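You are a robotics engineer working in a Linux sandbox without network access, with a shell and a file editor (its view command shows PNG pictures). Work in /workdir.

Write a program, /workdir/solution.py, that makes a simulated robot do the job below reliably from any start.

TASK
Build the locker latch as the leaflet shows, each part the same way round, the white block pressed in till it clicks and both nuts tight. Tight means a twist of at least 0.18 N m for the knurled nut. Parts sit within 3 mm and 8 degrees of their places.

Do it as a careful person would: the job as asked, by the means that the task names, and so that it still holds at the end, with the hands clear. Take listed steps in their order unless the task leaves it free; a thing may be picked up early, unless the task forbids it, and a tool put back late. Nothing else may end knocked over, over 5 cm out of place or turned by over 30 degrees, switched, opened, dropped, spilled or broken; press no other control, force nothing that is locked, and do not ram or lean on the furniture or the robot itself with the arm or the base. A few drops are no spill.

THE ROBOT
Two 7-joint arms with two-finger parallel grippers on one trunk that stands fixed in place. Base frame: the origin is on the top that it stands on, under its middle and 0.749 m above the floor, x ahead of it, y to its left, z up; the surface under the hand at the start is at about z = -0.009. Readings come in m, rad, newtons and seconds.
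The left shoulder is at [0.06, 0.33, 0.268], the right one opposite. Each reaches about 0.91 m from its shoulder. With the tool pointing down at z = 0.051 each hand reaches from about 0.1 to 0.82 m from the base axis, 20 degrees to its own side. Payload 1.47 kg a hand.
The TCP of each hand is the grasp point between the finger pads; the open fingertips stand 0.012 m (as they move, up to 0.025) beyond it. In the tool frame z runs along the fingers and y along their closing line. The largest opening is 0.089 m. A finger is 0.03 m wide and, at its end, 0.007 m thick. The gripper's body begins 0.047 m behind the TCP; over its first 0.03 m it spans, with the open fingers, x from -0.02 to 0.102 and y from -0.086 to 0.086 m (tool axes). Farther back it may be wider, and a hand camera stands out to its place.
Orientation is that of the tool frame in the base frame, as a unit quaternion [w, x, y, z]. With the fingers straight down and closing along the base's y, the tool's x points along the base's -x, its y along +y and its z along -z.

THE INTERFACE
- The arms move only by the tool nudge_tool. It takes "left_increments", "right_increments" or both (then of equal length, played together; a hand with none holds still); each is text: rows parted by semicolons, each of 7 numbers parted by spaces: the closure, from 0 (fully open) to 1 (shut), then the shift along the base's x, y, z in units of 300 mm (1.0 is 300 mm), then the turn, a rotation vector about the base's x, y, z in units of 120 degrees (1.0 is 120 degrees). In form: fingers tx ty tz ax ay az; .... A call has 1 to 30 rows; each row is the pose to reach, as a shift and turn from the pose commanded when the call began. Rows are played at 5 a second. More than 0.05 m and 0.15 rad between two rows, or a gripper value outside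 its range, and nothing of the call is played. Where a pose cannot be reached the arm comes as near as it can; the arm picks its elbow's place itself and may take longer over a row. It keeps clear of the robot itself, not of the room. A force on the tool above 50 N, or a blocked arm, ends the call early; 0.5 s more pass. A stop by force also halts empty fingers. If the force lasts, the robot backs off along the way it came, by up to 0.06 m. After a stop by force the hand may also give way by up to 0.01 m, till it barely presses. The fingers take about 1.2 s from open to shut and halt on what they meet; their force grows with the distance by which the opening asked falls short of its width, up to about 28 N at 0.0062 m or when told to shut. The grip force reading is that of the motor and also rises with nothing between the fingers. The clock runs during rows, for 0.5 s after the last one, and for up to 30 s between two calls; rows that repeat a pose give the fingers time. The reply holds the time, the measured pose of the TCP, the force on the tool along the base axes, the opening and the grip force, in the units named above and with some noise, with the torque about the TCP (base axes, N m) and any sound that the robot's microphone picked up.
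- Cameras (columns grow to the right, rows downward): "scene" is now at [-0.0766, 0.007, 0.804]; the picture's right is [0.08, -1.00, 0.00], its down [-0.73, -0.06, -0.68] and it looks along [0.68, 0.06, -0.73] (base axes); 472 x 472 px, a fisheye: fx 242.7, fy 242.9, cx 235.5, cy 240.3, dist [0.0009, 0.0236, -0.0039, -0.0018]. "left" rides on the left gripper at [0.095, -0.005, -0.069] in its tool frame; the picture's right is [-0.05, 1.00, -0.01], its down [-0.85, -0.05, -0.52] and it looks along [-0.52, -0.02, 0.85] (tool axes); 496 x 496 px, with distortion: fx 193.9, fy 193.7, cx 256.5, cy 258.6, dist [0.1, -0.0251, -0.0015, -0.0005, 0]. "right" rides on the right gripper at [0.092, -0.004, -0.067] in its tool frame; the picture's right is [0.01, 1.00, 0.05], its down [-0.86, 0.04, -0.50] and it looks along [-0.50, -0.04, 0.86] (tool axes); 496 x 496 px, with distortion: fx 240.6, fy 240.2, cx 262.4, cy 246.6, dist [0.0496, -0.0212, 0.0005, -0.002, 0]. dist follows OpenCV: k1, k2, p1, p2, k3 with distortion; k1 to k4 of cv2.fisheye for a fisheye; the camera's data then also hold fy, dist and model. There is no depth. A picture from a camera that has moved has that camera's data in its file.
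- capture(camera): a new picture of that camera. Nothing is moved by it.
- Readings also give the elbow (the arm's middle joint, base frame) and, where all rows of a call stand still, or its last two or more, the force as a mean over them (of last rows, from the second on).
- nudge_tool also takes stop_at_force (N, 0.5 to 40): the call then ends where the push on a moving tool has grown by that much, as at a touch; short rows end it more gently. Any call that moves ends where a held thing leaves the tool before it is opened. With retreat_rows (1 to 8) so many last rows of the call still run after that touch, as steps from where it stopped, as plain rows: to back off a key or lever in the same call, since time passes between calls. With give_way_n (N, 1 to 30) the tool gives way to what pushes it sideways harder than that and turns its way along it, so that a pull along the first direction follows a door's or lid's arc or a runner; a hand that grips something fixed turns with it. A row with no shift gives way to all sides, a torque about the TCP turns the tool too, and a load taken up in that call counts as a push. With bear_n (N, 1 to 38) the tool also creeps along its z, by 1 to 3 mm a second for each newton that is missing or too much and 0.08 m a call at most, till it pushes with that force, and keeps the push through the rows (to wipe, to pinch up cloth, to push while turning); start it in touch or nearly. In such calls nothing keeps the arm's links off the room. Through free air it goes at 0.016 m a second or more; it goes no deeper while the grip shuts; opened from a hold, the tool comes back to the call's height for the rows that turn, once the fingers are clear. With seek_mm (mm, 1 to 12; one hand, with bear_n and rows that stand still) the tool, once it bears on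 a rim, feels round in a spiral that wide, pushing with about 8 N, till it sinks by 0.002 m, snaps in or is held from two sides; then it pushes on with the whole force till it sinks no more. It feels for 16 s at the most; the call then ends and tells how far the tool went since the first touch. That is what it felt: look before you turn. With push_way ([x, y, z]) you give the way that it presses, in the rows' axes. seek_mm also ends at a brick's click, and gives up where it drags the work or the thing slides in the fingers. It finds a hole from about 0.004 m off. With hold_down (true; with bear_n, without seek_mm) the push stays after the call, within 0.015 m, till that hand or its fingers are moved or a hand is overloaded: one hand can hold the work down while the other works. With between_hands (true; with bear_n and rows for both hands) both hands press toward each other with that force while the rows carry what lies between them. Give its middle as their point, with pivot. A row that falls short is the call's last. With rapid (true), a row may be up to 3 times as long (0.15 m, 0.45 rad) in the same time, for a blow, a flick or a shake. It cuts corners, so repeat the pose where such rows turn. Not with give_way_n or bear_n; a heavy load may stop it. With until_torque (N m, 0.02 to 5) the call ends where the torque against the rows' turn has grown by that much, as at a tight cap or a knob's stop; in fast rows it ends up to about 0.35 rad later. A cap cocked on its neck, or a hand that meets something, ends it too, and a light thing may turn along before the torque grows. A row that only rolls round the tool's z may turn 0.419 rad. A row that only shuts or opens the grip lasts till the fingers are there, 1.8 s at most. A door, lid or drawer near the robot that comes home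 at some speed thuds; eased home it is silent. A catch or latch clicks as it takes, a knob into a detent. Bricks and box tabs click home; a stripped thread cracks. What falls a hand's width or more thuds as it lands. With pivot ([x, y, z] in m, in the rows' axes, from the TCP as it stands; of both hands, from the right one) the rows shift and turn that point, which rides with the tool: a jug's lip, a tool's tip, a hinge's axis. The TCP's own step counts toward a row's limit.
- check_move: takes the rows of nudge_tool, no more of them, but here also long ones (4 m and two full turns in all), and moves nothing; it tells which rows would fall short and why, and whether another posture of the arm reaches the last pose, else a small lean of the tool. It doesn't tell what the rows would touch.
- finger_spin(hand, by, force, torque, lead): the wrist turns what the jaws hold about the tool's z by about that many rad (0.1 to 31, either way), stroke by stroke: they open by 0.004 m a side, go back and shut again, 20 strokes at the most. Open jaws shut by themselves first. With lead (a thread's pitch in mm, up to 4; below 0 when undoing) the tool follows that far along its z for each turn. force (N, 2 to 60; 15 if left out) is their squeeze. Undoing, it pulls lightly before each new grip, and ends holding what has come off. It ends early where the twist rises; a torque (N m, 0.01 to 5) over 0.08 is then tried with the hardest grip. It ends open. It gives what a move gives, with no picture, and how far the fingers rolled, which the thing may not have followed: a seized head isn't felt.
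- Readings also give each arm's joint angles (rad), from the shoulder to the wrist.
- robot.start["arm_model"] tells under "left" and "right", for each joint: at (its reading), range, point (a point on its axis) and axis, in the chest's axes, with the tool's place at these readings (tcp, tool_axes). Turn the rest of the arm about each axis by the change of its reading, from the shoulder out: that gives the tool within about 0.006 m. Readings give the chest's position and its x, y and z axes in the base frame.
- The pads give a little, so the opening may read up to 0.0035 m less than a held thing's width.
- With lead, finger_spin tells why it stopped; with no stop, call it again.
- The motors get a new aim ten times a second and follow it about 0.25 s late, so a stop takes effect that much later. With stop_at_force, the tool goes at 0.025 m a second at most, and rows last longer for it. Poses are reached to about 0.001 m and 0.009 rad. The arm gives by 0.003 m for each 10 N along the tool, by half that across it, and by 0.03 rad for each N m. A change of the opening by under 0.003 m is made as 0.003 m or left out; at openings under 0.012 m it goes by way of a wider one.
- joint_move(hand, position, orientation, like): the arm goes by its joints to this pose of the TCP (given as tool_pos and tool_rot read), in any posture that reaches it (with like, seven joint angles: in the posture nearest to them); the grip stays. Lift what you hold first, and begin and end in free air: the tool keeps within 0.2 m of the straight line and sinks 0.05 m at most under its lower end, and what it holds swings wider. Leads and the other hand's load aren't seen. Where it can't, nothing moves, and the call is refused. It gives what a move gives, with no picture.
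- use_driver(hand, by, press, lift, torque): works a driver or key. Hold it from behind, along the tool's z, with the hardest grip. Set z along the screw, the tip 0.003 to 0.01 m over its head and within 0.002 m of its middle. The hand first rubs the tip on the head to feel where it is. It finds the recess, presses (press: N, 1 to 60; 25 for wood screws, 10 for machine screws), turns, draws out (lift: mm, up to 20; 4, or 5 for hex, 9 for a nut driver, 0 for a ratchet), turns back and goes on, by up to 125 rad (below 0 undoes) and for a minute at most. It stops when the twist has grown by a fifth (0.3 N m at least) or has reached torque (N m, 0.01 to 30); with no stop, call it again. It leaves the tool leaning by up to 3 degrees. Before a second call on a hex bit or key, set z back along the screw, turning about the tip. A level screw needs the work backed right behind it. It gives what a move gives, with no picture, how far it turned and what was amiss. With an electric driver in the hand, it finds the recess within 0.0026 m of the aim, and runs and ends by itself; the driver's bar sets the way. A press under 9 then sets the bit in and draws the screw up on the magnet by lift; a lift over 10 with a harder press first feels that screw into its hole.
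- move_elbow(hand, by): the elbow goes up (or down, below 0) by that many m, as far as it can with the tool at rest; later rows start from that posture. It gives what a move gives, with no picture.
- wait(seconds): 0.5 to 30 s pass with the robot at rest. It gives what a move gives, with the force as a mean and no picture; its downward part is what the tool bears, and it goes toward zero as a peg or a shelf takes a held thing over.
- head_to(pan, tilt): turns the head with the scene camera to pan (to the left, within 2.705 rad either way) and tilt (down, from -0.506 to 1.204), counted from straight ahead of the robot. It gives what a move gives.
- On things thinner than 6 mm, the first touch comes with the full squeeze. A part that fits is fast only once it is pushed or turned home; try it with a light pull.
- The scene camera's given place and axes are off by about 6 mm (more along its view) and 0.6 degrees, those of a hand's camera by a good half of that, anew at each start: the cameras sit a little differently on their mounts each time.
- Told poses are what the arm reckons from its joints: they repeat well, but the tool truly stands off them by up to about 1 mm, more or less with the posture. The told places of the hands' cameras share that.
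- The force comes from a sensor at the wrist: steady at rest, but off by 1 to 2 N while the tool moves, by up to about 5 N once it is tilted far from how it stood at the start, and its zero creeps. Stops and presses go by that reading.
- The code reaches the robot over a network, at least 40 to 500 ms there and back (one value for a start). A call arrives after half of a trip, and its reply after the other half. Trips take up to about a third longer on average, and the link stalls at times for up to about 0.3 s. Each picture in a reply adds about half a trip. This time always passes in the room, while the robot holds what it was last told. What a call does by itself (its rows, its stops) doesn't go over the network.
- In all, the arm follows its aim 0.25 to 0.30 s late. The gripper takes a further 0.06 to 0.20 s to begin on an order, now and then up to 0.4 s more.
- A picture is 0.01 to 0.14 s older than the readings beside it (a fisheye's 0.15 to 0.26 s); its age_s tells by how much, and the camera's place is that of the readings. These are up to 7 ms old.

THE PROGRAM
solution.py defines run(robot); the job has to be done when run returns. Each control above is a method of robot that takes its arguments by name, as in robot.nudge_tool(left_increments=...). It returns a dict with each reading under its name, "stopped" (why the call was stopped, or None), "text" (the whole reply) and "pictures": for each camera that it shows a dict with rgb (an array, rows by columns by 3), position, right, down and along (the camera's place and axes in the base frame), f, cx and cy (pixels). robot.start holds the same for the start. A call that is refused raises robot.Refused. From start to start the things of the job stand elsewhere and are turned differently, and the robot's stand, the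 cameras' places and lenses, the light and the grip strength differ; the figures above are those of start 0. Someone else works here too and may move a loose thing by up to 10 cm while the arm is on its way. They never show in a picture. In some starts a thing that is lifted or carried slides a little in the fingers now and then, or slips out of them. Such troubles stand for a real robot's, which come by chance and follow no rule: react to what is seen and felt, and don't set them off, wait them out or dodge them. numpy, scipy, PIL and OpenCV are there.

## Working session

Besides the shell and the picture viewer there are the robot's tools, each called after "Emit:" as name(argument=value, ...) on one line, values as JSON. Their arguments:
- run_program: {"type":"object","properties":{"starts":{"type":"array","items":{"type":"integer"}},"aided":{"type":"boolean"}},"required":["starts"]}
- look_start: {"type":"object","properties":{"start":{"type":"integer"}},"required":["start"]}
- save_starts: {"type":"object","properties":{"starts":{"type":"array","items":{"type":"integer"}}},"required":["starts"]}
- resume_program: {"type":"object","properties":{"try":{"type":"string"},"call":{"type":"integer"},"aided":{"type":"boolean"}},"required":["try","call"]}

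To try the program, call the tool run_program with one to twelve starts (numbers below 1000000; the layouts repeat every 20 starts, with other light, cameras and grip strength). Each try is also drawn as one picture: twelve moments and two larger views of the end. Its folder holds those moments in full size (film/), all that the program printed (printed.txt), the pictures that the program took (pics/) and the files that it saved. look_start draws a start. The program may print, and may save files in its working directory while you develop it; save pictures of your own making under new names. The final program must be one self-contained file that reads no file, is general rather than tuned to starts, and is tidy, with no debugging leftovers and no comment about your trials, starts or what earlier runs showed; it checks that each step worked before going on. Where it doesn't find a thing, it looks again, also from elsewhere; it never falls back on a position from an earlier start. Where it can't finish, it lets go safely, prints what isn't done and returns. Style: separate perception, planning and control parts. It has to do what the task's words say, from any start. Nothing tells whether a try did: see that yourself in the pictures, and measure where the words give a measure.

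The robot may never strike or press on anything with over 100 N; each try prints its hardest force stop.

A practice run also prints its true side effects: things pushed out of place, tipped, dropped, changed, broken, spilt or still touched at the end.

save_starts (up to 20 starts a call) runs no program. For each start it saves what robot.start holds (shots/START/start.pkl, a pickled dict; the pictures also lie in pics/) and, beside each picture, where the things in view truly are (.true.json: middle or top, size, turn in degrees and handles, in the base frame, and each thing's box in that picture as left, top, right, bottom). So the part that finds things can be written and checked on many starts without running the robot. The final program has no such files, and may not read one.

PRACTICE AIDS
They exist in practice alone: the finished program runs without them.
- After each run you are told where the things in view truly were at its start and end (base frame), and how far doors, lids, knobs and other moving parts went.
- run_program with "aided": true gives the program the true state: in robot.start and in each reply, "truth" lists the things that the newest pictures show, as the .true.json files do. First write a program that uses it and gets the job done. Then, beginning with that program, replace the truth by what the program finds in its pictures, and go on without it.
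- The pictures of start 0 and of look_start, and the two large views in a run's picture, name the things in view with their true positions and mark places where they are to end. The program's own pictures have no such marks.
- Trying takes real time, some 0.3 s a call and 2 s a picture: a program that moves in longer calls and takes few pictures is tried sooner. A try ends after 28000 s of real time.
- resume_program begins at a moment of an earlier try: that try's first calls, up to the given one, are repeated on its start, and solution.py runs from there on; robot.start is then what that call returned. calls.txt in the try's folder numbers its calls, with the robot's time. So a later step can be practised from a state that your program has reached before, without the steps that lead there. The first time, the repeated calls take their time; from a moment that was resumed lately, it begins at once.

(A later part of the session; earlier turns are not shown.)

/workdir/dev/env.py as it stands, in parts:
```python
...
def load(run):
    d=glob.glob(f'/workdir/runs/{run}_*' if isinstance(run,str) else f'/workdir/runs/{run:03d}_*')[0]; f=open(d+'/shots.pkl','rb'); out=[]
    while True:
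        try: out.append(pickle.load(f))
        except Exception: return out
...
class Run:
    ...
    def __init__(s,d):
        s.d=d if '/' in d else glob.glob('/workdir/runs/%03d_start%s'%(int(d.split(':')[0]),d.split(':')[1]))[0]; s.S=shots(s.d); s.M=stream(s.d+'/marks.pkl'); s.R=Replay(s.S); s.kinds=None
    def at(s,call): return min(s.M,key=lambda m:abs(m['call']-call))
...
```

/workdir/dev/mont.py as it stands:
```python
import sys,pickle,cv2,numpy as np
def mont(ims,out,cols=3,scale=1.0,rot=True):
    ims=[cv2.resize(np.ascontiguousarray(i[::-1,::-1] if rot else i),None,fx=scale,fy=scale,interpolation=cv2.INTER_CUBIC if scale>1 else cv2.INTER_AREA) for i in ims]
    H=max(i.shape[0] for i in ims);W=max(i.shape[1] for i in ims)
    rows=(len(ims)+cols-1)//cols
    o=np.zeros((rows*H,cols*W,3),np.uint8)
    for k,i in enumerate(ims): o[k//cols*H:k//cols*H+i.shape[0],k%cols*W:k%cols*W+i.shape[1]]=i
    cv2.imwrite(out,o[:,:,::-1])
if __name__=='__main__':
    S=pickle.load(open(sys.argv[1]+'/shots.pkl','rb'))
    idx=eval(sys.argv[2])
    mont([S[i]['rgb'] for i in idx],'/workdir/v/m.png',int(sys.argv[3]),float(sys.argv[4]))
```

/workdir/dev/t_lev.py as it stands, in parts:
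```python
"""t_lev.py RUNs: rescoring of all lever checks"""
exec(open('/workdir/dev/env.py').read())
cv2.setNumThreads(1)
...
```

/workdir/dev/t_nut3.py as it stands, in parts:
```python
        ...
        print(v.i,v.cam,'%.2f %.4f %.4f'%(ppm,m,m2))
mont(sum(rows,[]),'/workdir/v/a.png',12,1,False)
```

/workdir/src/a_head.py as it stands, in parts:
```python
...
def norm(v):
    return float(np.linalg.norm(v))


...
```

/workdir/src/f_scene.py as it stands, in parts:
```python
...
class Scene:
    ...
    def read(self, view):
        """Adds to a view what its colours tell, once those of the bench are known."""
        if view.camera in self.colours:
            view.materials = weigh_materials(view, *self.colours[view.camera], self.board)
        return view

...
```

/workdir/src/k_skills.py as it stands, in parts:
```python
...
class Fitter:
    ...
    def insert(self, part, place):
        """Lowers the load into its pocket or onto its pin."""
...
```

```bash
cd /workdir; cat runs/031_start605/pics/997_right.json; cat > dev/fin.py <<'E'
"""fin.py RUN starts: last close-ups of each try"""
import sys,glob,cv2,os,numpy as np
sys.path.insert(0,'/workdir/dev')
from mont import mont
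ims=[]
for s in sys.argv[2:]:
    d='/workdir/runs/%03d_start%s'%(int(sys.argv[1]),s)
    caps=[int(l.split()[0]) for l in open(d+'/calls.txt') if l.split()[-1]=='capture']
    for c in (caps[-1],caps[-2],caps[-3]):
        f=glob.glob(d+'/pics/%03d_*.png'%c)[0]; im=cv2.imread(f)[:,:,::-1].astype(np.float32); im=np.clip(im*150/np.median(im),0,255).astype(np.uint8)[::-1,::-1].copy()
        cv2.putText(im,'%s c%d'%(s,c),(4,20),cv2.FONT_HERSHEY_SIMPLEX,.7,(255,255,0),2); ims.append(im)
mont(ims,'/workdir/v/a.png',3,1.0,False)
E
python3 dev/fin.py 31 600 605 608
```

```text
{"position": [0.2501, -0.0546, 0.2724], "right": [0.5371, 0.8434, 0.0121], "down": [0.7706, -0.4964, 0.3997], "along": [0.3431, -0.2054, -0.9166], "f": 224.4, "cx": 246.2, "cy": 235.0, "fy": 224.0, "dist": [0.1, -0.0223, 0.0016, -0.0016, 0], "model": "radial", "age_s": 0.044}Traceback (most recent call last):
  File "/workdir/dev/fin.py", line 10, in <module>
    f=glob.glob(d+'/pics/%03d_*.png'%c)[0]; im=cv2.imread(f)[:,:,::-1].astype(np.float32); im=np.clip(im*150/np.median(im),0,255).astype(np.uint8)[::-1,::-1].copy()
      ~~~~~~~~~~~~~~~~~~~~~~~~~~~~~~~~~^^^
IndexError: list index out of range
```

View /workdir/v/a.png

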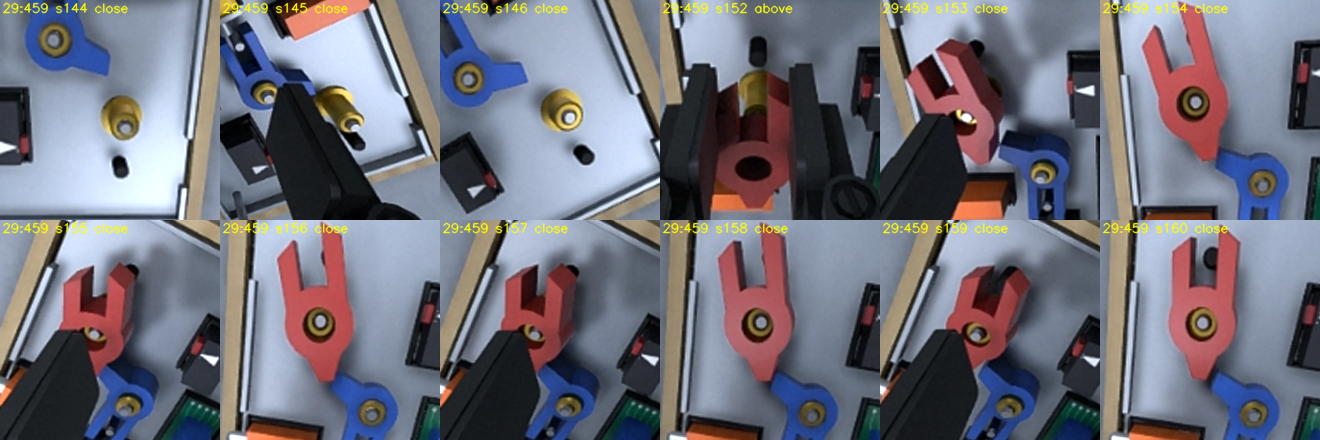

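```bash
cd /workdir; ls runs/031_start600/pics | grep png | sort -n | tail -4; grep capture runs/031_start600/calls.txt | tail -4; python3 - <<'E'
s=open('dev/fin.py').read()
s=s.replace("""caps=[int(l.split()[0]) for l in open(d+'/calls.txt') if l.split()[-1]=='capture']""","""caps=sorted(int(os.path.basename(f).split('_')[0]) for f in glob.glob(d+'/pics/*.png') if 'scene' not in f)""")
open('dev/fin.py','w').write(s)
E
rm v/a.png; python3 dev/fin.py 31 600 605 608; ls -l v/a.png
```

```text
917_left.png
921_left.png
934_left.png
937_left.png
859 1364.7 s capture
863 1369.8 s capture
874 1526.7 s capture
877 1529.5 s capture
-rw-r--r-- 1 agent agent 3175427 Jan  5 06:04 v/a.png
```

View /workdir/v/a.png

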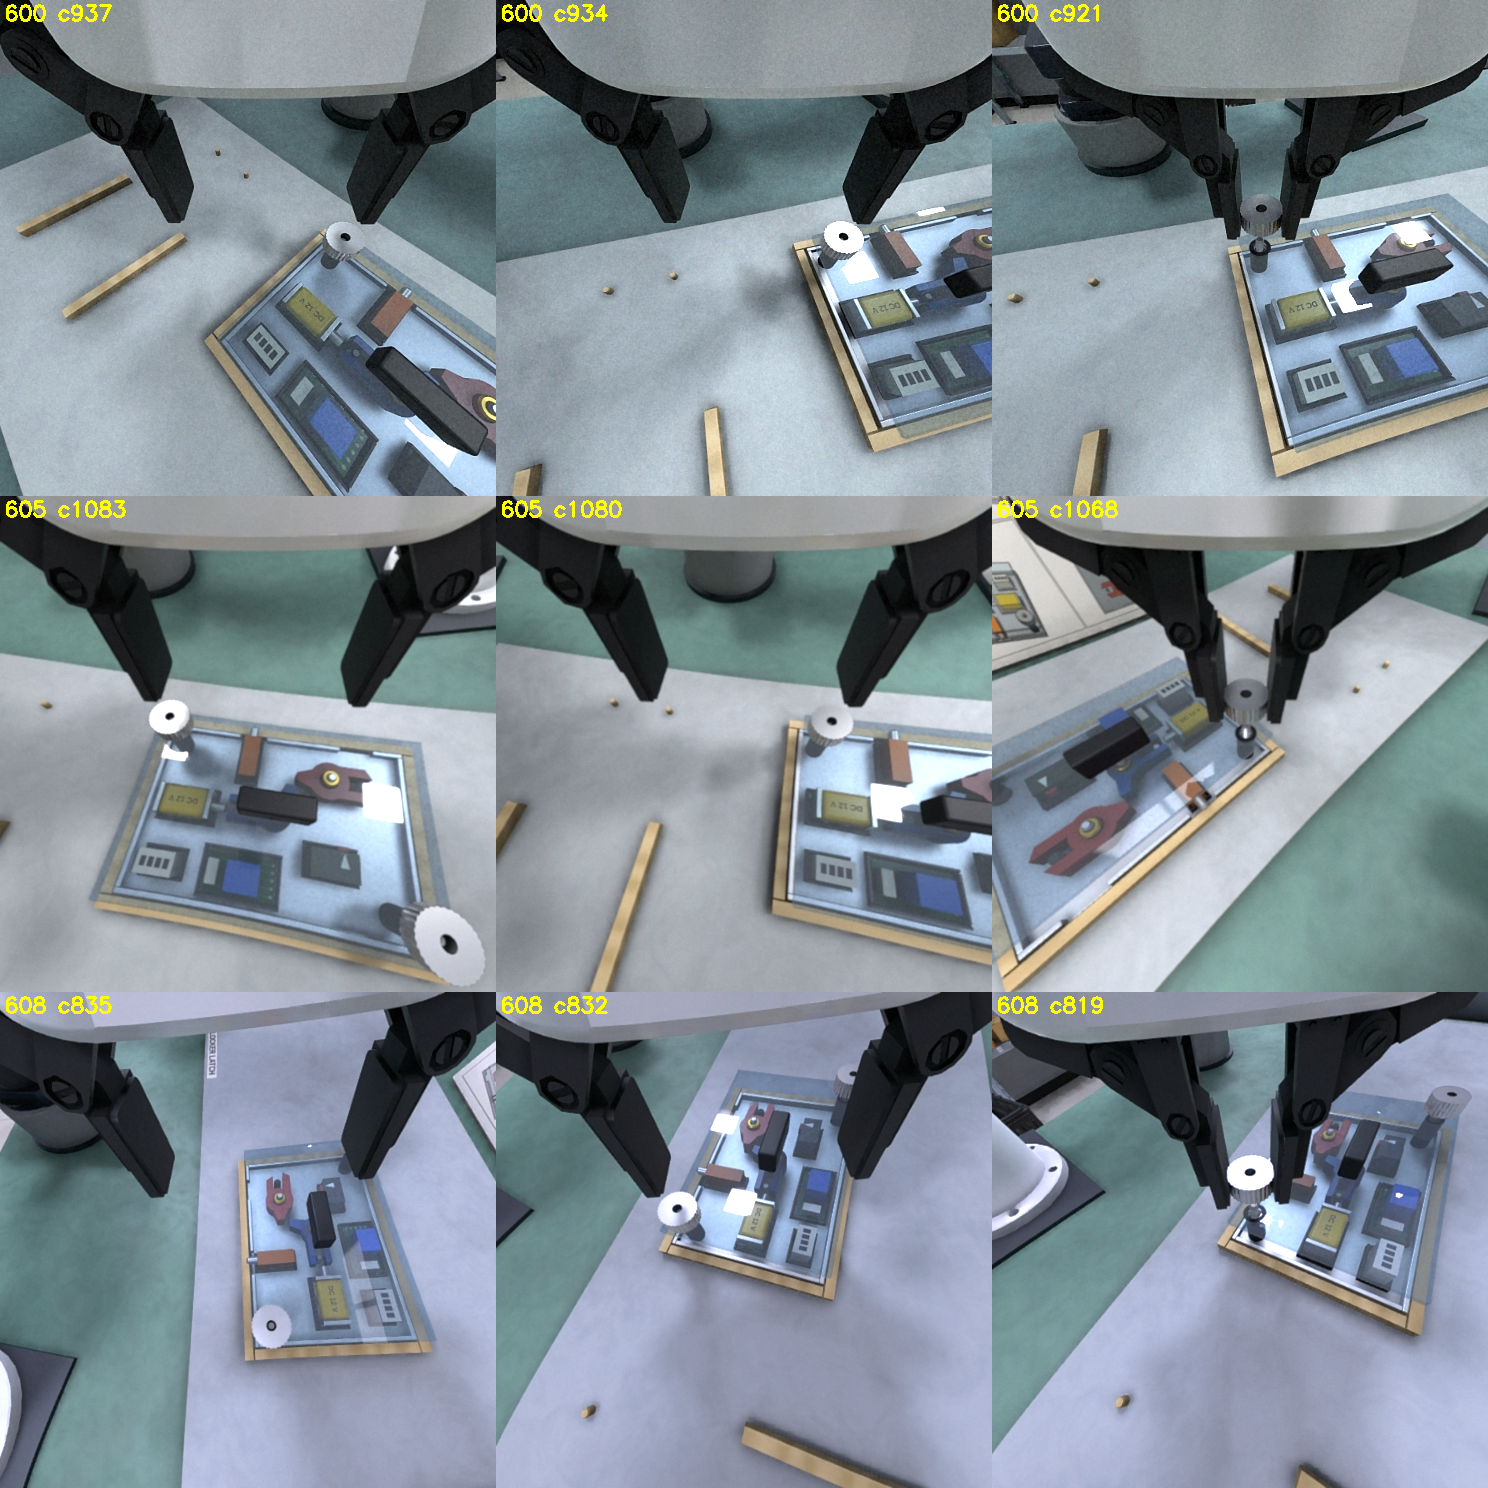

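```bash
cd /workdir; cat > dev/crop.py <<'E'
"""crop.py out (run:start x,y,z half from to count)...: crops round a place from a try's own pictures"""
import sys,glob,cv2,os,json,numpy as np
sys.path.insert(0,'/workdir/dev')
from mont import mont
ims=[]; A=sys.argv[2:]
for k in range(0,len(A),6):
    r,s=A[k].split(':'); p=np.array(A[k+1].split(','),float)/1000; half=float(A[k+2])/1000; a,b,n=map(int,A[k+3:k+6]); got=[]
    for f in sorted(glob.glob('/workdir/runs/%03d_start%s/pics/*.png'%(int(r),s)),key=lambda f:int(os.path.basename(f).split('_')[0])):
        c=int(os.path.basename(f).split('_')[0])
        if 'scene' in f or not a<=c<=b: continue
        j=json.load(open(f[:-3]+'json')); R=np.array([j['right'],j['down'],j['along']]); l=R@(p-j['position'])
        if l[2]<.03 or np.linalg.norm(l)>.24: continue
        K=np.array([[j['f'],0,j['cx']],[0,j['fy'],j['cy']],[0,0,1]]); u=cv2.projectPoints(l[None],np.zeros(3),np.zeros(3),K,np.array(j['dist'],float))[0].ravel()
        if not (u>20).all() or not (u<476).all() or np.abs(l[:2]/l[2]).max()>1.2: continue
        z=220/(2*half*j['f']/l[2]); im=cv2.imread(f)[:,:,::-1].astype(np.float32); im*=140/np.median(im)
        o=np.clip(cv2.warpAffine(im,np.array([[-z,0,110+z*u[0]],[0,-z,110+z*u[1]]]),(220,220),flags=cv2.INTER_CUBIC),0,255).astype(np.uint8)
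        d=np.array(j['position'])-p; cv2.putText(o,'%s #%d az%d'%(s,c,np.degrees(np.arctan2(d[1],d[0]))),(2,12),cv2.FONT_HERSHEY_SIMPLEX,.45,(255,255,0),1); got.append(o)
    ims+=got[-n:]
mont(ims,'/workdir/v/%s.png'%sys.argv[1],6,1.0,False)
E
rm -f v/a.png; python3 dev/crop.py a 31:600 368,186,35 35 800 937 6  31:604 338,-203,10 20 0 330 6 31:604 375,-84,16 22 230 560 6 && ls -l v/a.png
```

```text
-rw-r--r-- 1 agent agent 1107418 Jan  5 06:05 v/a.png
```

View /workdir/v/a.png

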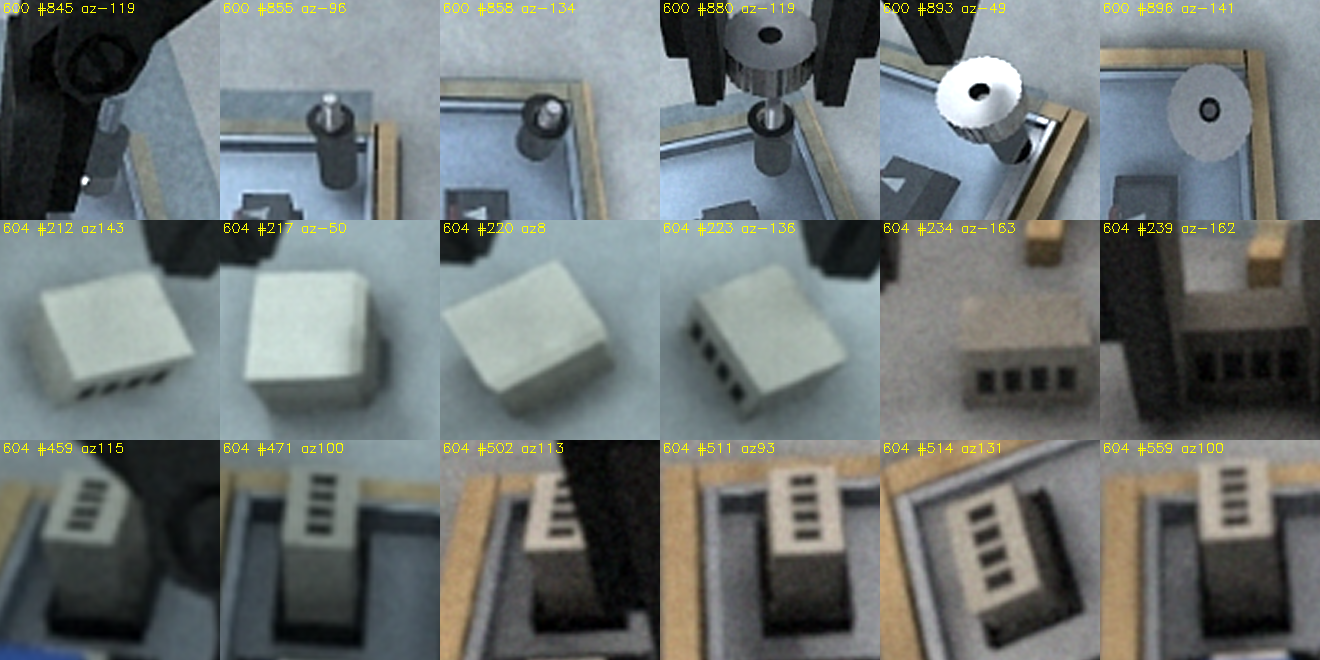

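Emit:
run_program(starts=[610,611,612,613,614,615,616,617,618,619])

```text
start 610: the program ran to its end; ended at 1626 s after 884 calls; force stops 0; side effects: none; picture: runs/032_start610/film.png
truly, at the start (base frame, m): brass bush middle [0.308, 0.34, 0.011], turned 74.0 degrees; brass bush middle [0.309, 0.302, 0.011], turned -24.0 degrees; latch claw middle [0.596, 0.401, -0.004], turned -36.0 degrees; latch pawl middle [0.474, 0.152, 0.008], turned -153.0 degrees; solenoid middle [0.552, 0.323, 0.011], turned -163.0 degrees; door sensor middle [0.456, 0.239, 0.009], turned 94.0 degrees; door ejector middle [0.369, 0.449, 0.009], turned -56.0 degrees; relay circuit middle [0.432, 0.43, 0.011], turned -44.0 degrees; spacer middle [0.307, -0.134, 0.013], turned 137.0 degrees; latch cover middle [0.255, -0.079, 0.02], turned 48.0 degrees; terminal block middle [0.144, -0.171, 0.008], turned 178.0 degrees; knurled nut middle [0.063, 0.096, -0.002], turned -145.0 degrees; knurled nut middle [0.14, -0.074, 0.009], turned 84.0 degrees; leaflet middle [0.539, -0.04, 0.123], turned -123.0 degrees; latch kit board middle [0.325, 0.123, 0.0], turned -123.0 degrees; latch case middle [0.297, 0.141, 0.021], turned -123.0 degrees
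truly, at the end (base frame, m): latch claw middle [0.296, 0.188, 0.014], turned -123.0 degrees; solenoid middle [0.271, 0.096, 0.015], turned -123.0 degrees; door sensor middle [0.335, 0.161, 0.013], turned -123.0 degrees; door ejector middle [0.252, 0.145, 0.013], turned -123.0 degrees; relay circuit middle [0.32, 0.108, 0.014], turned -122.0 degrees; spacer middle [0.223, 0.104, 0.016], turned -147.0 degrees; spacer middle [0.371, 0.177, 0.016], turned 149.0 degrees; latch cover middle [0.297, 0.141, 0.037], turned 58.0 degrees; terminal block middle [0.295, 0.069, 0.015], turned -122.0 degrees; knurled nut middle [0.372, 0.178, 0.038], turned -87.0 degrees; knurled nut middle [0.222, 0.104, 0.038], turned 144.0 degrees; leaflet middle [0.539, -0.04, 0.123], turned -123.0 degrees
The latch is built.

start 611: the program ran to its end; ended at 1887 s after 930 calls; force stops 0; side effects: none; picture: runs/032_start611/film.png
truly, at the start (base frame, m): latch claw middle [0.417, 0.379, 0.008], turned 34.0 degrees; latch pawl middle [0.335, 0.293, 0.008], turned -108.0 degrees; solenoid middle [0.312, 0.169, 0.012], turned 135.0 degrees; door sensor middle [0.275, 0.272, 0.01], turned -99.0 degrees; door ejector middle [0.233, 0.382, 0.01], turned -45.0 degrees; relay circuit middle [0.462, 0.184, 0.012], turned 78.0 degrees; spacer middle [0.344, -0.283, 0.014], turned -148.0 degrees; spacer middle [0.38, -0.055, 0.014], turned 53.0 degrees; latch cover middle [0.43, -0.162, 0.021], turned 109.0 degrees; terminal block middle [0.243, -0.101, 0.009], turned 95.0 degrees; knurled nut middle [0.337, -0.169, 0.01], turned -20.0 degrees; leaflet middle [0.627, 0.075, 0.123], turned -85.0 degrees; red t-shirt middle [0.37, 0.564, 0.028], its own corners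 (two of the hem, then the upper outer ends) [[0.302, 0.564, -0.003], [0.364, 0.563, -0.003], [0.412, 0.477, -0.001], [0.308, 0.621, -0.004]], the middle of its top edge [0.474, 0.549, -0.003], 19% lying open; returns basket middle [0.38, 0.556, 0.026], turned -85.0 degrees; latch kit board middle [0.358, 0.052, 0.001], turned -85.0 degrees; latch case middle [0.324, 0.049, 0.023], turned -85.0 degrees
truly, at the end (base frame, m): brass bush middle [0.293, 0.082, 0.016], turned -108.0 degrees; latch claw middle [0.293, 0.087, 0.015], turned -86.0 degrees; latch pawl middle [0.32, 0.042, 0.015], turned -85.0 degrees; solenoid middle [0.33, -0.004, 0.016], turned -85.0 degrees; door sensor middle [0.343, 0.091, 0.014], turned -85.0 degrees; door ejector middle [0.283, 0.024, 0.014], turned -85.0 degrees; relay circuit middle [0.364, 0.037, 0.016], turned -85.0 degrees; spacer middle [0.285, -0.028, 0.018], turned -154.0 degrees; spacer middle [0.363, 0.127, 0.018], turned 57.0 degrees; latch cover middle [0.325, 0.049, 0.04], turned 95.0 degrees; terminal block middle [0.368, -0.011, 0.016], turned 95.0 degrees; knurled nut middle [0.285, -0.028, 0.04], turned 27.0 degrees; knurled nut middle [0.362, 0.127, 0.04], turned 74.0 degrees; red t-shirt middle [0.37, 0.564, 0.028], its own corners (two of the hem, then the upper outer ends) [[0.302, 0.564, -0.003], [0.364, 0.563, -0.003], [0.412, 0.477, -0.001], [0.308, 0.621, -0.004]], the middle of its top edge [0.474, 0.549, -0.003], 19% lying open; returns basket middle [0.38, 0.556, 0.026], turned -85.0 degrees
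Trying the spacer again: it isn't where it was.
The latch is built.

start 612: the program ran to its end; ended at 1836 s after 926 calls; force stops 0; side effects: none; picture: runs/032_start612/film.png
truly, at the start (base frame, m): brass bush middle [0.23, 0.111, 0.013], turned -1.0 degrees; latch claw middle [0.444, 0.306, 0.01], turned -176.0 degrees; latch pawl middle [0.242, 0.339, 0.01], turned 138.0 degrees; solenoid middle [0.311, 0.328, 0.013], turned -52.0 degrees; door sensor middle [0.397, 0.215, 0.012], turned 161.0 degrees; relay circuit middle [0.361, 0.291, 0.013], turned -28.0 degrees; spacer middle [0.236, -0.026, 0.015], turned 172.0 degrees; spacer middle [0.297, -0.315, 0.015], turned 100.0 degrees; latch cover middle [0.437, -0.205, 0.022], turned 106.0 degrees; terminal block middle [0.131, -0.266, -0.001], turned 139.0 degrees; knurled nut middle [0.269, -0.257, 0.011], turned -143.0 degrees; knurled nut middle [0.348, -0.225, 0.011], turned -93.0 degrees; latch case middle [0.319, -0.005, 0.024], turned -80.0 degrees; latch kit board middle [0.352, 0.001, 0.002], turned -80.0 degrees; red t-shirt middle [0.324, 0.511, 0.029], its own corners (two of the hem, then the upper outer ends) [[0.256, 0.507, -0.002], [0.317, 0.51, -0.002], [0.372, 0.428, -0.001], [0.257, 0.563, -0.003]], the middle of its top edge [0.428, 0.505, -0.002], 19% lying open; returns basket middle [0.334, 0.505, 0.023], turned -80.0 degrees
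truly, at the end (base frame, m): brass bush middle [0.287, 0.025, 0.017], turned 148.0 degrees; brass bush middle [0.319, -0.002, 0.017], turned -7.0 degrees; latch claw middle [0.287, 0.03, 0.016], turned -81.0 degrees; latch pawl middle [0.315, -0.011, 0.016], turned -83.0 degrees; solenoid middle [0.33, -0.056, 0.017], turned -81.0 degrees; door sensor middle [0.334, 0.037, 0.015], turned -81.0 degrees; door ejector middle [0.283, -0.032, 0.015], turned -80.0 degrees; spacer middle [0.351, 0.075, 0.019], turned -180.0 degrees; spacer middle [0.288, -0.083, 0.019], turned 93.0 degrees; latch cover middle [0.319, -0.004, 0.04], turned 100.0 degrees; terminal block middle [0.368, -0.06, 0.017], turned 99.0 degrees; knurled nut middle [0.288, -0.083, 0.041], turned -167.0 degrees; knurled nut middle [0.351, 0.075, 0.041], turned -90.0 degrees; red t-shirt middle [0.324, 0.511, 0.029], its own corners (two of the hem, then the upper outer ends) [[0.256, 0.507, -0.002], [0.317, 0.51, -0.002], [0.372, 0.428, -0.001], [0.257, 0.563, -0.003]], the middle of its top edge [0.428, 0.505, -0.002], 19% lying open; returns basket middle [0.334, 0.505, 0.023], turned -80.0 degrees
The latch is built.

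start 613: the program ran to its end; ended at 1513 s after 831 calls; force stops 0; side effects: none; picture: runs/032_start613/film.png
truly, at the start (base frame, m): brass bush middle [0.304, 0.342, 0.011], turned 146.0 degrees; brass bush middle [0.255, 0.355, 0.011], turned 90.0 degrees; latch claw middle [0.499, 0.363, 0.008], turned -161.0 degrees; latch pawl middle [0.354, 0.459, 0.008], turned 39.0 degrees; solenoid middle [0.41, 0.275, 0.012], turned -39.0 degrees; door sensor middle [0.394, 0.445, 0.01], turned -50.0 degrees; door ejector middle [0.293, 0.279, 0.01], turned 15.0 degrees; relay circuit middle [0.483, 0.469, 0.011], turned -180.0 degrees; latch cover middle [0.319, -0.112, 0.02], turned 76.0 degrees; knurled nut middle [0.239, -0.209, 0.009], turned -178.0 degrees; knurled nut middle [0.213, -0.134, 0.009], turned -119.0 degrees; red t-shirt middle [0.522, 0.609, 0.027], its own corners (two of the hem, then the upper outer ends) [[0.458, 0.631, -0.004], [0.516, 0.61, -0.004], [0.534, 0.513, -0.004], [0.482, 0.683, -0.004]], the middle of its top edge [0.616, 0.561, -0.004], 19% lying open; leaflet middle [0.59, 0.023, 0.123], turned -103.0 degrees; returns basket middle [0.529, 0.598, 0.025], turned -104.0 degrees; latch case middle [0.313, 0.137, 0.022], turned -104.0 degrees; latch kit board middle [0.346, 0.129, 0.0], turned -104.0 degrees
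truly, at the end (base frame, m): brass bush middle [0.313, 0.139, 0.015], turned 130.0 degrees; brass bush middle [0.295, 0.178, 0.015], turned 121.0 degrees; latch claw middle [0.296, 0.183, 0.015], turned -105.0 degrees; latch pawl middle [0.307, 0.131, 0.015], turned -104.0 degrees; solenoid middle [0.302, 0.084, 0.016], turned -104.0 degrees; door sensor middle [0.344, 0.17, 0.014], turned -104.0 degrees; door ejector middle [0.267, 0.126, 0.014], turned -103.0 degrees; relay circuit middle [0.347, 0.112, 0.015], turned -104.0 degrees; spacer middle [0.373, 0.198, 0.017], turned 180.0 degrees; latch cover middle [0.314, 0.138, 0.039], turned 76.0 degrees; terminal block middle [0.335, 0.065, 0.015], turned 76.0 degrees; knurled nut middle [0.252, 0.076, 0.039], turned -120.0 degrees; knurled nut middle [0.374, 0.198, 0.039], turned 42.0 degrees; red t-shirt middle [0.522, 0.609, 0.027], its own corners (two of the hem, then the upper outer ends) [[0.458, 0.631, -0.004], [0.516, 0.61, -0.004], [0.534, 0.513, -0.004], [0.482, 0.683, -0.004]], the middle of its top edge [0.616, 0.561, -0.004], 19% lying open
The latch is built.

start 614: the program ran to its end; ended at 1838 s after 991 calls; force stops 0; side effects: none; picture: runs/032_start614/film.png
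truly, at the start (base frame, m): brass bush middle [0.235, 0.061, 0.016], turned -117.0 degrees; latch claw middle [0.412, 0.291, 0.013], turned -106.0 degrees; latch pawl middle [0.271, 0.245, 0.013], turned 104.0 degrees; solenoid middle [0.359, 0.262, 0.017], turned 75.0 degrees; door sensor middle [0.407, 0.174, 0.015], turned -57.0 degrees; door ejector middle [0.164, 0.235, 0.002], turned -14.0 degrees; relay circuit middle [0.264, 0.345, 0.013], turned 59.0 degrees; spacer middle [0.453, -0.335, 0.018], turned -79.0 degrees; latch cover middle [0.439, -0.226, 0.025], turned -63.0 degrees; terminal block middle [0.406, -0.418, 0.002], turned 24.0 degrees; knurled nut middle [0.257, -0.402, 0.003], turned 11.0 degrees; knurled nut middle [0.327, -0.23, 0.014], turned 67.0 degrees; latch case middle [0.322, -0.024, 0.027], turned -81.0 degrees; latch kit board middle [0.355, -0.019, 0.006], turned -81.0 degrees; leaflet middle [0.621, 0.021, 0.129], turned -81.0 degrees
truly, at the end (base frame, m): brass bush middle [0.292, 0.006, 0.02], turned 39.0 degrees; latch claw middle [0.292, 0.01, 0.02], turned -84.0 degrees; latch pawl middle [0.32, -0.031, 0.02], turned -81.0 degrees; solenoid middle [0.332, -0.075, 0.021], turned -81.0 degrees; door sensor middle [0.339, 0.016, 0.019], turned -82.0 degrees; door ejector middle [0.286, -0.05, 0.019], turned -82.0 degrees; relay circuit middle [0.362, -0.034, 0.02], turned -82.0 degrees; spacer middle [0.355, 0.053, 0.022], turned -87.0 degrees; spacer middle [0.291, -0.1, 0.022], turned 177.0 degrees; latch cover middle [0.324, -0.024, 0.043], turned -82.0 degrees; terminal block middle [0.369, -0.08, 0.02], turned 98.0 degrees; knurled nut middle [0.29, -0.1, 0.043], turned -35.0 degrees; knurled nut middle [0.355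, 0.052, 0.043], turned 32.0 degrees; red t-shirt middle [0.335, 0.492, 0.033], its own corners (two of the hem, then the upper outer ends) [[0.267, 0.488, 0.002], [0.328, 0.491, 0.002], [0.382, 0.408, 0.002], [0.269, 0.545, 0.002]], the middle of its top edge [0.439, 0.484, 0.002], 19% lying open; returns basket middle [0.345, 0.485, 0.031], turned -81.0 degrees
Trying the relay circuit again: the left arm fell short: None.
The latch is built.

start 615: the program ran to its end; ended at 2266 s after 1112 calls; force stops 0; side effects: none; picture: runs/032_start615/film.png
truly, at the start (base frame, m): brass bush middle [0.13, 0.15, 0.004], turned 126.0 degrees; latch claw middle [0.405, 0.181, 0.012], turned 57.0 degrees; latch pawl middle [0.42, 0.268, 0.012], turned -1.0 degrees; solenoid middle [0.234, 0.205, 0.016], turned 71.0 degrees; door sensor middle [0.264, 0.276, 0.014], turned -22.0 degrees; door ejector middle [0.21, 0.157, 0.014], turned -151.0 degrees; relay circuit middle [0.39, 0.361, 0.016], turned 54.0 degrees; spacer middle [0.28, -0.317, 0.018], turned -147.0 degrees; spacer middle [0.162, -0.223, 0.006], turned 37.0 degrees; latch cover middle [0.392, -0.263, 0.025], turned 82.0 degrees; terminal block middle [0.406, -0.086, 0.013], turned -170.0 degrees; knurled nut middle [0.161, -0.148, 0.002], turned 62.0 degrees; knurled nut middle [0.288, -0.247, 0.014], turned 133.0 degrees; latch case middle [0.297, -0.011, 0.027], turned -85.0 degrees; latch kit board middle [0.332, -0.008, 0.004], turned -85.0 degrees; leaflet middle [0.597, -0.007, 0.127], turned -85.0 degrees
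truly, at the end (base frame, m): brass bush middle [0.266, 0.023, 0.02], turned -167.0 degrees; latch claw middle [0.266, 0.029, 0.019], turned -86.0 degrees; latch pawl middle [0.292, -0.018, 0.019], turned -86.0 degrees; solenoid middle [0.303, -0.065, 0.02], turned -86.0 degrees; door sensor middle [0.317, 0.03, 0.018], turned -86.0 degrees; door ejector middle [0.256, -0.035, 0.018], turned -86.0 degrees; relay circuit middle [0.338, -0.024, 0.02], turned -86.0 degrees; spacer middle [0.257, -0.09, 0.022], turned -145.0 degrees; latch cover middle [0.298, -0.011, 0.044], turned 94.0 degrees; terminal block middle [0.342, -0.073, 0.02], turned 94.0 degrees; knurled nut middle [0.337, 0.068, 0.044], turned 64.0 degrees; knurled nut middle [0.257, -0.09, 0.044], turned 134.0 degrees; red t-shirt middle [0.347, 0.503, 0.031], its own corners (two of the hem, then the upper outer ends) [[0.279, 0.504, 0.0], [0.341, 0.502, 0.0], [0.389, 0.416, 0.001], [0.286, 0.56, -0.001]], the middle of its top edge [0.451, 0.487, 0.0], 19% lying open; returns basket middle [0.357, 0.495, 0.028], turned -85.0 degrees
Trying the door sensor again: it isn't where it was.
Trying the brass bush again: it slipped out of the fingers.
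Trying the brass bush again: the right arm fell short: None.
Trying the knurled nut again: it slipped out of the fingers.
The latch is built.

start 616: the program ran to its end; ended at 1738 s after 964 calls; force stops 0; side effects: none; picture: runs/032_start616/film.png
truly, at the start (base frame, m): brass bush middle [0.144, 0.145, 0.015], turned 21.0 degrees; brass bush middle [0.18, 0.352, 0.015], turned 139.0 degrees; latch claw middle [0.21, 0.199, 0.012], turned 169.0 degrees; latch pawl middle [0.416, 0.378, 0.008], turned -33.0 degrees; solenoid middle [0.254, 0.406, 0.01], turned -77.0 degrees; door sensor middle [0.388, 0.217, 0.014], turned 160.0 degrees; door ejector middle [0.07, 0.189, 0.003], turned -62.0 degrees; relay circuit middle [0.296, 0.322, 0.015], turned 7.0 degrees; spacer middle [0.244, -0.171, 0.017], turned -67.0 degrees; spacer middle [0.189, -0.316, 0.017], turned 75.0 degrees; latch cover middle [0.323, -0.164, 0.024], turned 82.0 degrees; terminal block middle [0.378, 0.158, 0.012], turned 36.0 degrees; knurled nut middle [0.273, -0.314, 0.013], turned 36.0 degrees; knurled nut middle [0.222, -0.248, 0.013], turned 34.0 degrees; leaflet middle [0.539, 0.078, 0.128], turned -88.0 degrees; latch kit board middle [0.269, 0.033, 0.005], turned -89.0 degrees
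truly, at the end (base frame, m): brass bush middle [0.21, 0.066, 0.019], turned 64.0 degrees; latch claw middle [0.21, 0.071, 0.018], turned -88.0 degrees; latch pawl middle [0.232, 0.026, 0.019], turned -89.0 degrees; solenoid middle [0.24, -0.018, 0.019], turned -89.0 degrees; door sensor middle [0.257, 0.071, 0.018], turned -89.0 degrees; door ejector middle [0.197, 0.012, 0.018], turned -89.0 degrees; relay circuit middle [0.274, 0.019, 0.019], turned -89.0 degrees; spacer middle [0.278, 0.104, 0.021], turned -66.0 degrees; latch cover middle [0.236, 0.032, 0.041], turned 91.0 degrees; terminal block middle [0.275, -0.027, 0.019], turned -89.0 degrees; knurled nut middle [0.196, -0.038, 0.042], turned -95.0 degrees; knurled nut middle [0.278, 0.104, 0.042], turned -37.0 degrees; red t-shirt middle [0.315, 0.543, 0.032], its own corners (two of the hem, then the upper outer ends) [[0.248, 0.548, 0.001], [0.309, 0.542, 0.001], [0.352, 0.455, 0.007], [0.257, 0.603, 0.0]], the middle of its top edge [0.418, 0.521, 0.001], 18% lying open; returns basket middle [0.324, 0.534, 0.028], turned -89.0 degrees
The latch is built.

start 617: the program ran to its end; ended at 1460 s after 773 calls; force stops 0; side effects: none; picture: runs/032_start617/film.png
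truly, at the start (base frame, m): brass bush middle [0.307, 0.298, 0.014], turned 25.0 degrees; brass bush middle [0.28, 0.41, 0.014], turned -126.0 degrees; latch claw middle [0.44, 0.321, 0.01], turned 76.0 degrees; latch pawl middle [0.444, 0.246, 0.01], turned 156.0 degrees; solenoid middle [0.505, 0.412, 0.014], turned -92.0 degrees; door sensor middle [0.367, 0.366, 0.012], turned 87.0 degrees; door ejector middle [0.261, 0.332, 0.012], turned 2.0 degrees; relay circuit middle [0.365, 0.439, 0.014], turned 125.0 degrees; spacer middle [0.408, -0.172, 0.016], turned 28.0 degrees; latch cover middle [0.335, -0.121, 0.023], turned 81.0 degrees; terminal block middle [0.159, -0.091, 0.011], turned -178.0 degrees; knurled nut middle [0.167, -0.045, 0.012], turned -79.0 degrees; knurled nut middle [0.227, -0.125, 0.012], turned 172.0 degrees; leaflet middle [0.608, 0.05, 0.126], turned -104.0 degrees; red t-shirt middle [0.52, 0.595, 0.03], its own corners (two of the hem, then the upper outer ends) [[0.456, 0.617, -0.001], [0.514, 0.596, -0.001], [0.532, 0.499, -0.001], [0.479, 0.668, -0.002]], the middle of its top edge [0.614, 0.548, -0.001], 19% lying open; latch kit board middle [0.346, 0.114, 0.003], turned -104.0 degrees
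truly, at the end (base frame, m): brass bush middle [0.296, 0.161, 0.017], turned 173.0 degrees; latch claw middle [0.297, 0.166, 0.017], turned -104.0 degrees; latch pawl middle [0.307, 0.116, 0.017], turned -104.0 degrees; solenoid middle [0.303, 0.07, 0.018], turned -104.0 degrees; door sensor middle [0.344, 0.153, 0.016], turned -103.0 degrees; door ejector middle [0.269, 0.111, 0.016], turned -104.0 degrees; relay circuit middle [0.347, 0.097, 0.017], turned -104.0 degrees; spacer middle [0.373, 0.182, 0.019], turned 104.0 degrees; latch cover middle [0.314, 0.122, 0.041], turned 76.0 degrees; terminal block middle [0.335, 0.052, 0.018], turned -104.0 degrees; knurled nut middle [0.373, 0.181, 0.041], turned -88.0 degrees; knurled nut middle [0.254, 0.062, 0.041], turned 135.0 degrees; red t-shirt middle [0.52, 0.595, 0.03], its own corners (two of the hem, then the upper outer ends) [[0.456, 0.617, -0.001], [0.514, 0.596, -0.001], [0.532, 0.499, -0.001], [0.479, 0.668, -0.002]], the middle of its top edge [0.614, 0.548, -0.001], 19% lying open
The latch is built.

start 618: the program ran to its end; ended at 1678 s after 934 calls; force stops 0; side effects: none; picture: runs/032_start618/film.png
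truly, at the start (base frame, m): brass bush middle [0.261, 0.392, 0.015], turned -22.0 degrees; brass bush middle [0.25, 0.444, 0.015], turned -125.0 degrees; latch claw middle [0.455, 0.225, 0.012], turned -100.0 degrees; latch pawl middle [0.462, 0.472, 0.012], turned -131.0 degrees; solenoid middle [0.336, 0.274, 0.016], turned -84.0 degrees; door sensor middle [0.334, 0.453, 0.014], turned -178.0 degrees; door ejector middle [0.192, 0.298, 0.003], turned 22.0 degrees; relay circuit middle [0.415, 0.388, 0.015], turned -180.0 degrees; spacer middle [0.315, -0.004, 0.017], turned -120.0 degrees; latch cover middle [0.367, -0.121, 0.025], turned 92.0 degrees; terminal block middle [0.304, -0.242, 0.013], turned -152.0 degrees; knurled nut middle [0.168, -0.256, 0.004], turned -20.0 degrees; knurled nut middle [0.273, -0.173, 0.014], turned 87.0 degrees; leaflet middle [0.601, 0.092, 0.127], turned -94.0 degrees; red t-shirt middle [0.445, 0.615, 0.031], its own corners (two of the hem, then the upper outer ends) [[0.379, 0.628, 0.0], [0.439, 0.616, 0.0], [0.47, 0.522, 0.003], [0.395, 0.683, 0.0]], the middle of its top edge [0.545, 0.581, 0.0], 19% lying open; latch kit board middle [0.338, 0.115, 0.004], turned -96.0 degrees
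truly, at the end (base frame, m): latch claw middle [0.281, 0.161, 0.019], turned -93.0 degrees; solenoid middle [0.301, 0.066, 0.02], turned -97.0 degrees; relay circuit middle [0.342, 0.1, 0.019], turned -96.0 degrees; latch cover middle [0.304, 0.118, 0.043], turned 84.0 degrees; knurled nut middle [0.253, 0.051, 0.043], turned -102.0 degrees; knurled nut middle [0.356, 0.187, 0.043], turned 38.0 degrees; red t-shirt middle [0.445, 0.615, 0.031], its own corners (two of the hem, then the upper outer ends) [[0.379, 0.628, 0.0], [0.439, 0.616, 0.0], [0.47, 0.522, 0.003], [0.395, 0.683, 0.0]], the middle of its top edge [0.545, 0.581, 0.0], 19% lying open; returns basket middle [0.453, 0.606, 0.026], turned -96.0 degrees
The latch is built.

start 619: the program ran to its end; ended at 2682 s after 1356 calls; force stops 0; side effects: none; picture: runs/032_start619/film.png
truly, at the start (base frame, m): latch claw middle [0.224, 0.005, 0.013], turned 91.0 degrees; latch pawl middle [0.514, 0.185, 0.013], turned -99.0 degrees; solenoid middle [0.368, 0.428, 0.017], turned 70.0 degrees; door sensor middle [0.428, 0.241, 0.015], turned -122.0 degrees; door ejector middle [0.302, 0.415, 0.015], turned 95.0 degrees; relay circuit middle [0.494, 0.244, 0.017], turned -163.0 degrees; latch cover middle [0.373, -0.125, 0.026], turned 74.0 degrees; terminal block middle [0.318, -0.322, 0.002], turned 108.0 degrees; knurled nut middle [0.14, -0.117, 0.003], turned -153.0 degrees; knurled nut middle [0.255, -0.16, 0.015], turned 90.0 degrees; leaflet middle [0.62, 0.009, 0.128], turned -101.0 degrees; red t-shirt middle [0.518, 0.582, 0.033], its own corners (two of the hem, then the upper outer ends) [[0.453, 0.602, 0.001], [0.512, 0.583, 0.002], [0.534, 0.487, 0.001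], [0.475, 0.654, 0.001]], the middle of its top edge [0.614, 0.539, 0.002], 19% lying open; returns basket middle [0.525, 0.572, 0.029], turned -101.0 degrees; latch kit board middle [0.364, 0.094, 0.006], turned -101.0 degrees; latch case middle [0.33, 0.101, 0.027], turned -101.0 degrees
truly, at the end (base frame, m): brass bush middle [0.332, 0.103, 0.021], turned -102.0 degrees; brass bush middle [0.312, 0.14, 0.021], turned 77.0 degrees; latch claw middle [0.313, 0.145, 0.02], turned -102.0 degrees; latch pawl middle [0.325, 0.094, 0.02], turned -102.0 degrees; solenoid middle [0.322, 0.048, 0.021], turned -101.0 degrees; door sensor middle [0.361, 0.134, 0.019], turned -101.0 degrees; door ejector middle [0.286, 0.088, 0.019], turned -102.0 degrees; relay circuit middle [0.367, 0.078, 0.021], turned -101.0 degrees; spacer middle [0.273, 0.038, 0.022], turned -165.0 degrees; spacer middle [0.39, 0.164, 0.022], turned -6.0 degrees; latch cover middle [0.33, 0.101, 0.044], turned 79.0 degrees; terminal block middle [0.357, 0.03, 0.021], turned -101.0 degrees; knurled nut middle [0.273, 0.037, 0.045], turned -26.0 degrees; knurled nut middle [0.39, 0.164, 0.045], turned -154.0 degrees; red t-shirt middle [0.518, 0.582, 0.033], its own corners (two of the hem, then the upper outer ends) [[0.453, 0.602, 0.001], [0.512, 0.583, 0.002], [0.534, 0.487, 0.001], [0.475, 0.654, 0.001]], the middle of its top edge [0.614, 0.539, 0.002], 19% lying open
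Trying the terminal block again: it isn't where it was.
Trying the door ejector again: it slipped out of the fingers.
Trying the door ejector again: it slipped out of the fingers.
Trying the latch pawl again: it slipped out of the fingers.
Trying the spacer again: it slipped out of the fingers.
The latch is built.
```

```bash
cd /workdir; cat > dev/top.py <<'E'
"""top.py (run:start x,y,z,yaw)...: the case from above: last good view before the cover, and the last one"""
import sys,glob,cv2,os,json,numpy as np
sys.path.insert(0,'/workdir/dev')
from mont import mont
ims=[]; A=sys.argv[1:]
for k in range(0,len(A),2):
    r,s=A[k].split(':'); x,y,z,yaw=map(float,A[k+1].split(',')); c,sn=np.cos(np.radians(yaw)),np.sin(np.radians(yaw))
    u,v=np.meshgrid(np.linspace(-105,105,420),np.linspace(75,-75,300)); P=np.dstack([x+c*u-sn*v,y+sn*u+c*v,z+0*u]).reshape(-1,3)/1000; got=[]
    for f in sorted(glob.glob('/workdir/runs/%03d_start%s/pics/*.png'%(int(r),s)),key=lambda f:int(os.path.basename(f).split('_')[0]))[-42:]:
        n=int(os.path.basename(f).split('_')[0]); j=json.load(open(f[:-3]+'json')); R=np.array([j['right'],j['down'],j['along']]); L=(P-j['position'])@R.T
        if L[:,2].min()<.03 or np.linalg.norm(L.mean(0))>.3: continue
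        K=np.array([[j['f'],0,j['cx']],[0,j['fy'],j['cy']],[0,0,1]]); U=cv2.projectPoints(L,np.zeros(3),np.zeros(3),K,np.array(j['dist'],float))[0].reshape(300,420,2).astype(np.float32)
        share=((U[...,0]>0)&(U[...,0]<495)&(U[...,1]>0)&(U[...,1]<310)&(np.abs(L[:,:2]/L[:,2:]).max(1)<1.5).reshape(300,420)).mean()
        im=cv2.imread(f)[:,:,::-1].astype(np.float32); o=np.clip(cv2.remap(im*150/np.median(im),U,None,cv2.INTER_CUBIC),0,255).astype(np.uint8)
        cv2.putText(o,'%s #%d'%(s,n),(2,14),cv2.FONT_HERSHEY_SIMPLEX,.5,(255,255,0),1); d=np.array(j['position'])-P.mean(0); got.append((share*d[2]/np.linalg.norm(d),o))
    for part in np.array_split(np.arange(len(got)),3): ims.append(max((got[i] for i in part),key=lambda g:g[0])[1])
mont(ims,'/workdir/v/a.png',3,1.0,False)
E
rm -f v/a.png; python3 dev/top.py 32:610 297,141,20,-123 32:612 319,-4,22,-80 32:618 304,118,25,-96 31:605 309,114,25,-103 && ls -l v/a.png
```

```text
-rw-r--r-- 1 agent agent 2239853 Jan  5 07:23 v/a.png
```

View /workdir/v/a.png

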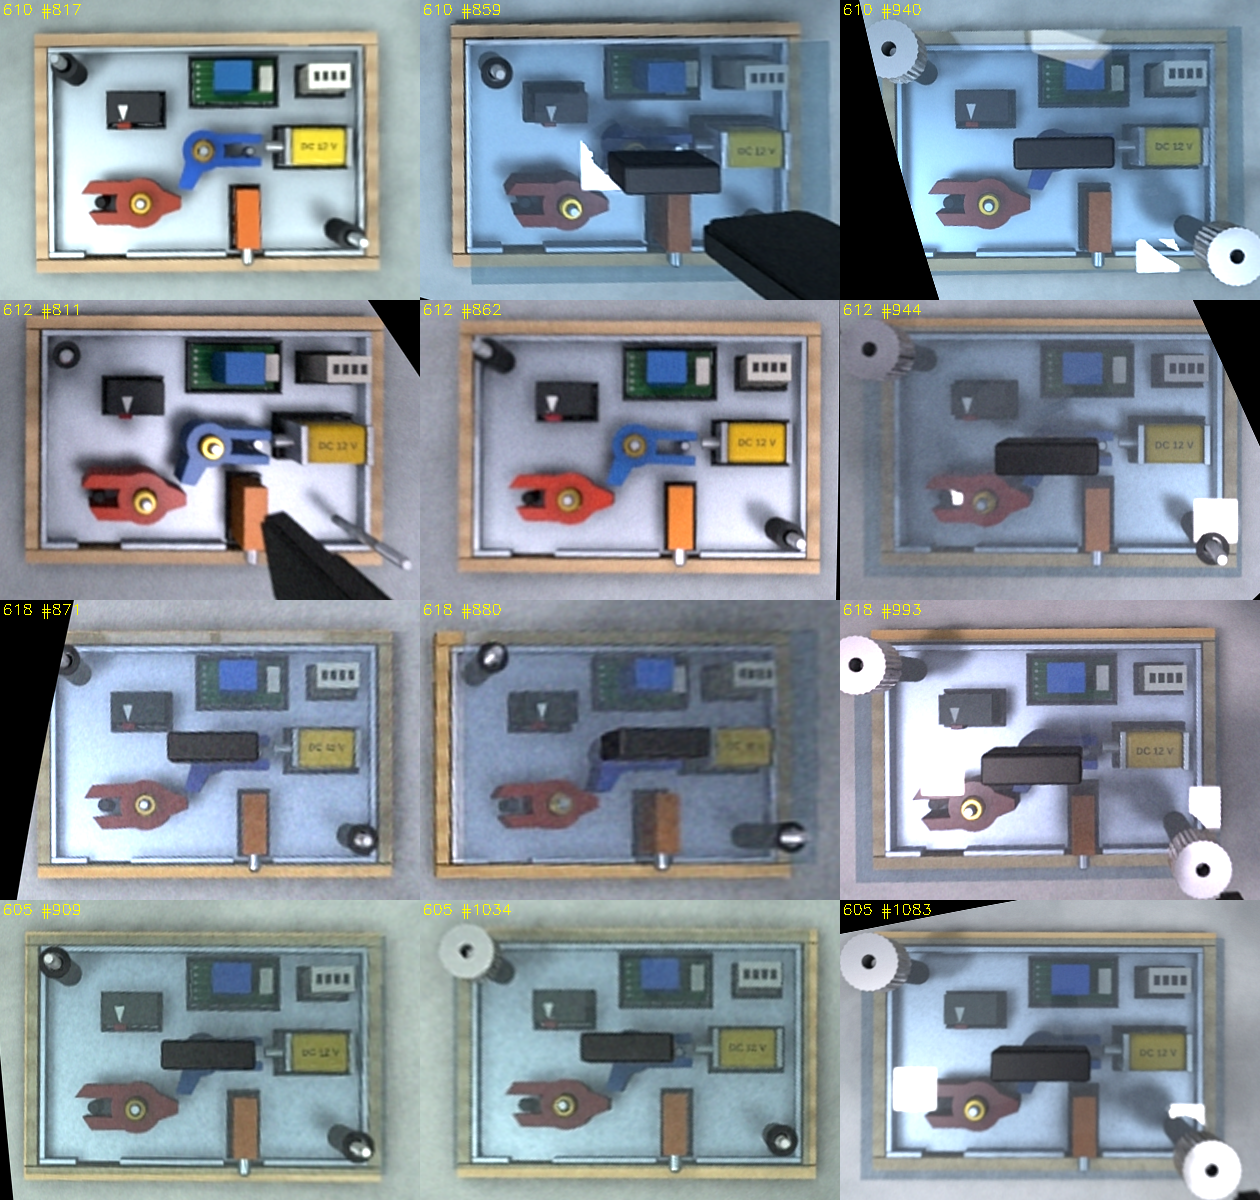

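```bash
cd /workdir; md5sum solution.py runs/031_start600/solution.py runs/032_start619/solution.py; python3 dev/lint.py; grep -c -E "DEV|truth|pickle|[^_a-z]open\(" solution.py; cat runs/03[12]_start*/printed.txt | sed -E 's/Trying the .* again: //' | sort | uniq -c
```

```text
2a0f5a3ce62944b1fac9060666436c5a  solution.py
2a0f5a3ce62944b1fac9060666436c5a  runs/031_start600/solution.py
2a0f5a3ce62944b1fac9060666436c5a  runs/032_start619/solution.py
undefined set()
unused ['run', '__call__', '__matmul__']
attrs {'self.__dict__'}
long []
0
     20 The latch is built.
      1 it doesn't go in.
      5 it isn't where it was.
      9 it slipped out of the fingers.
      1 the left arm fell short: None.
      1 the left arm has no clear way there.
      1 the right arm fell short: None.
```

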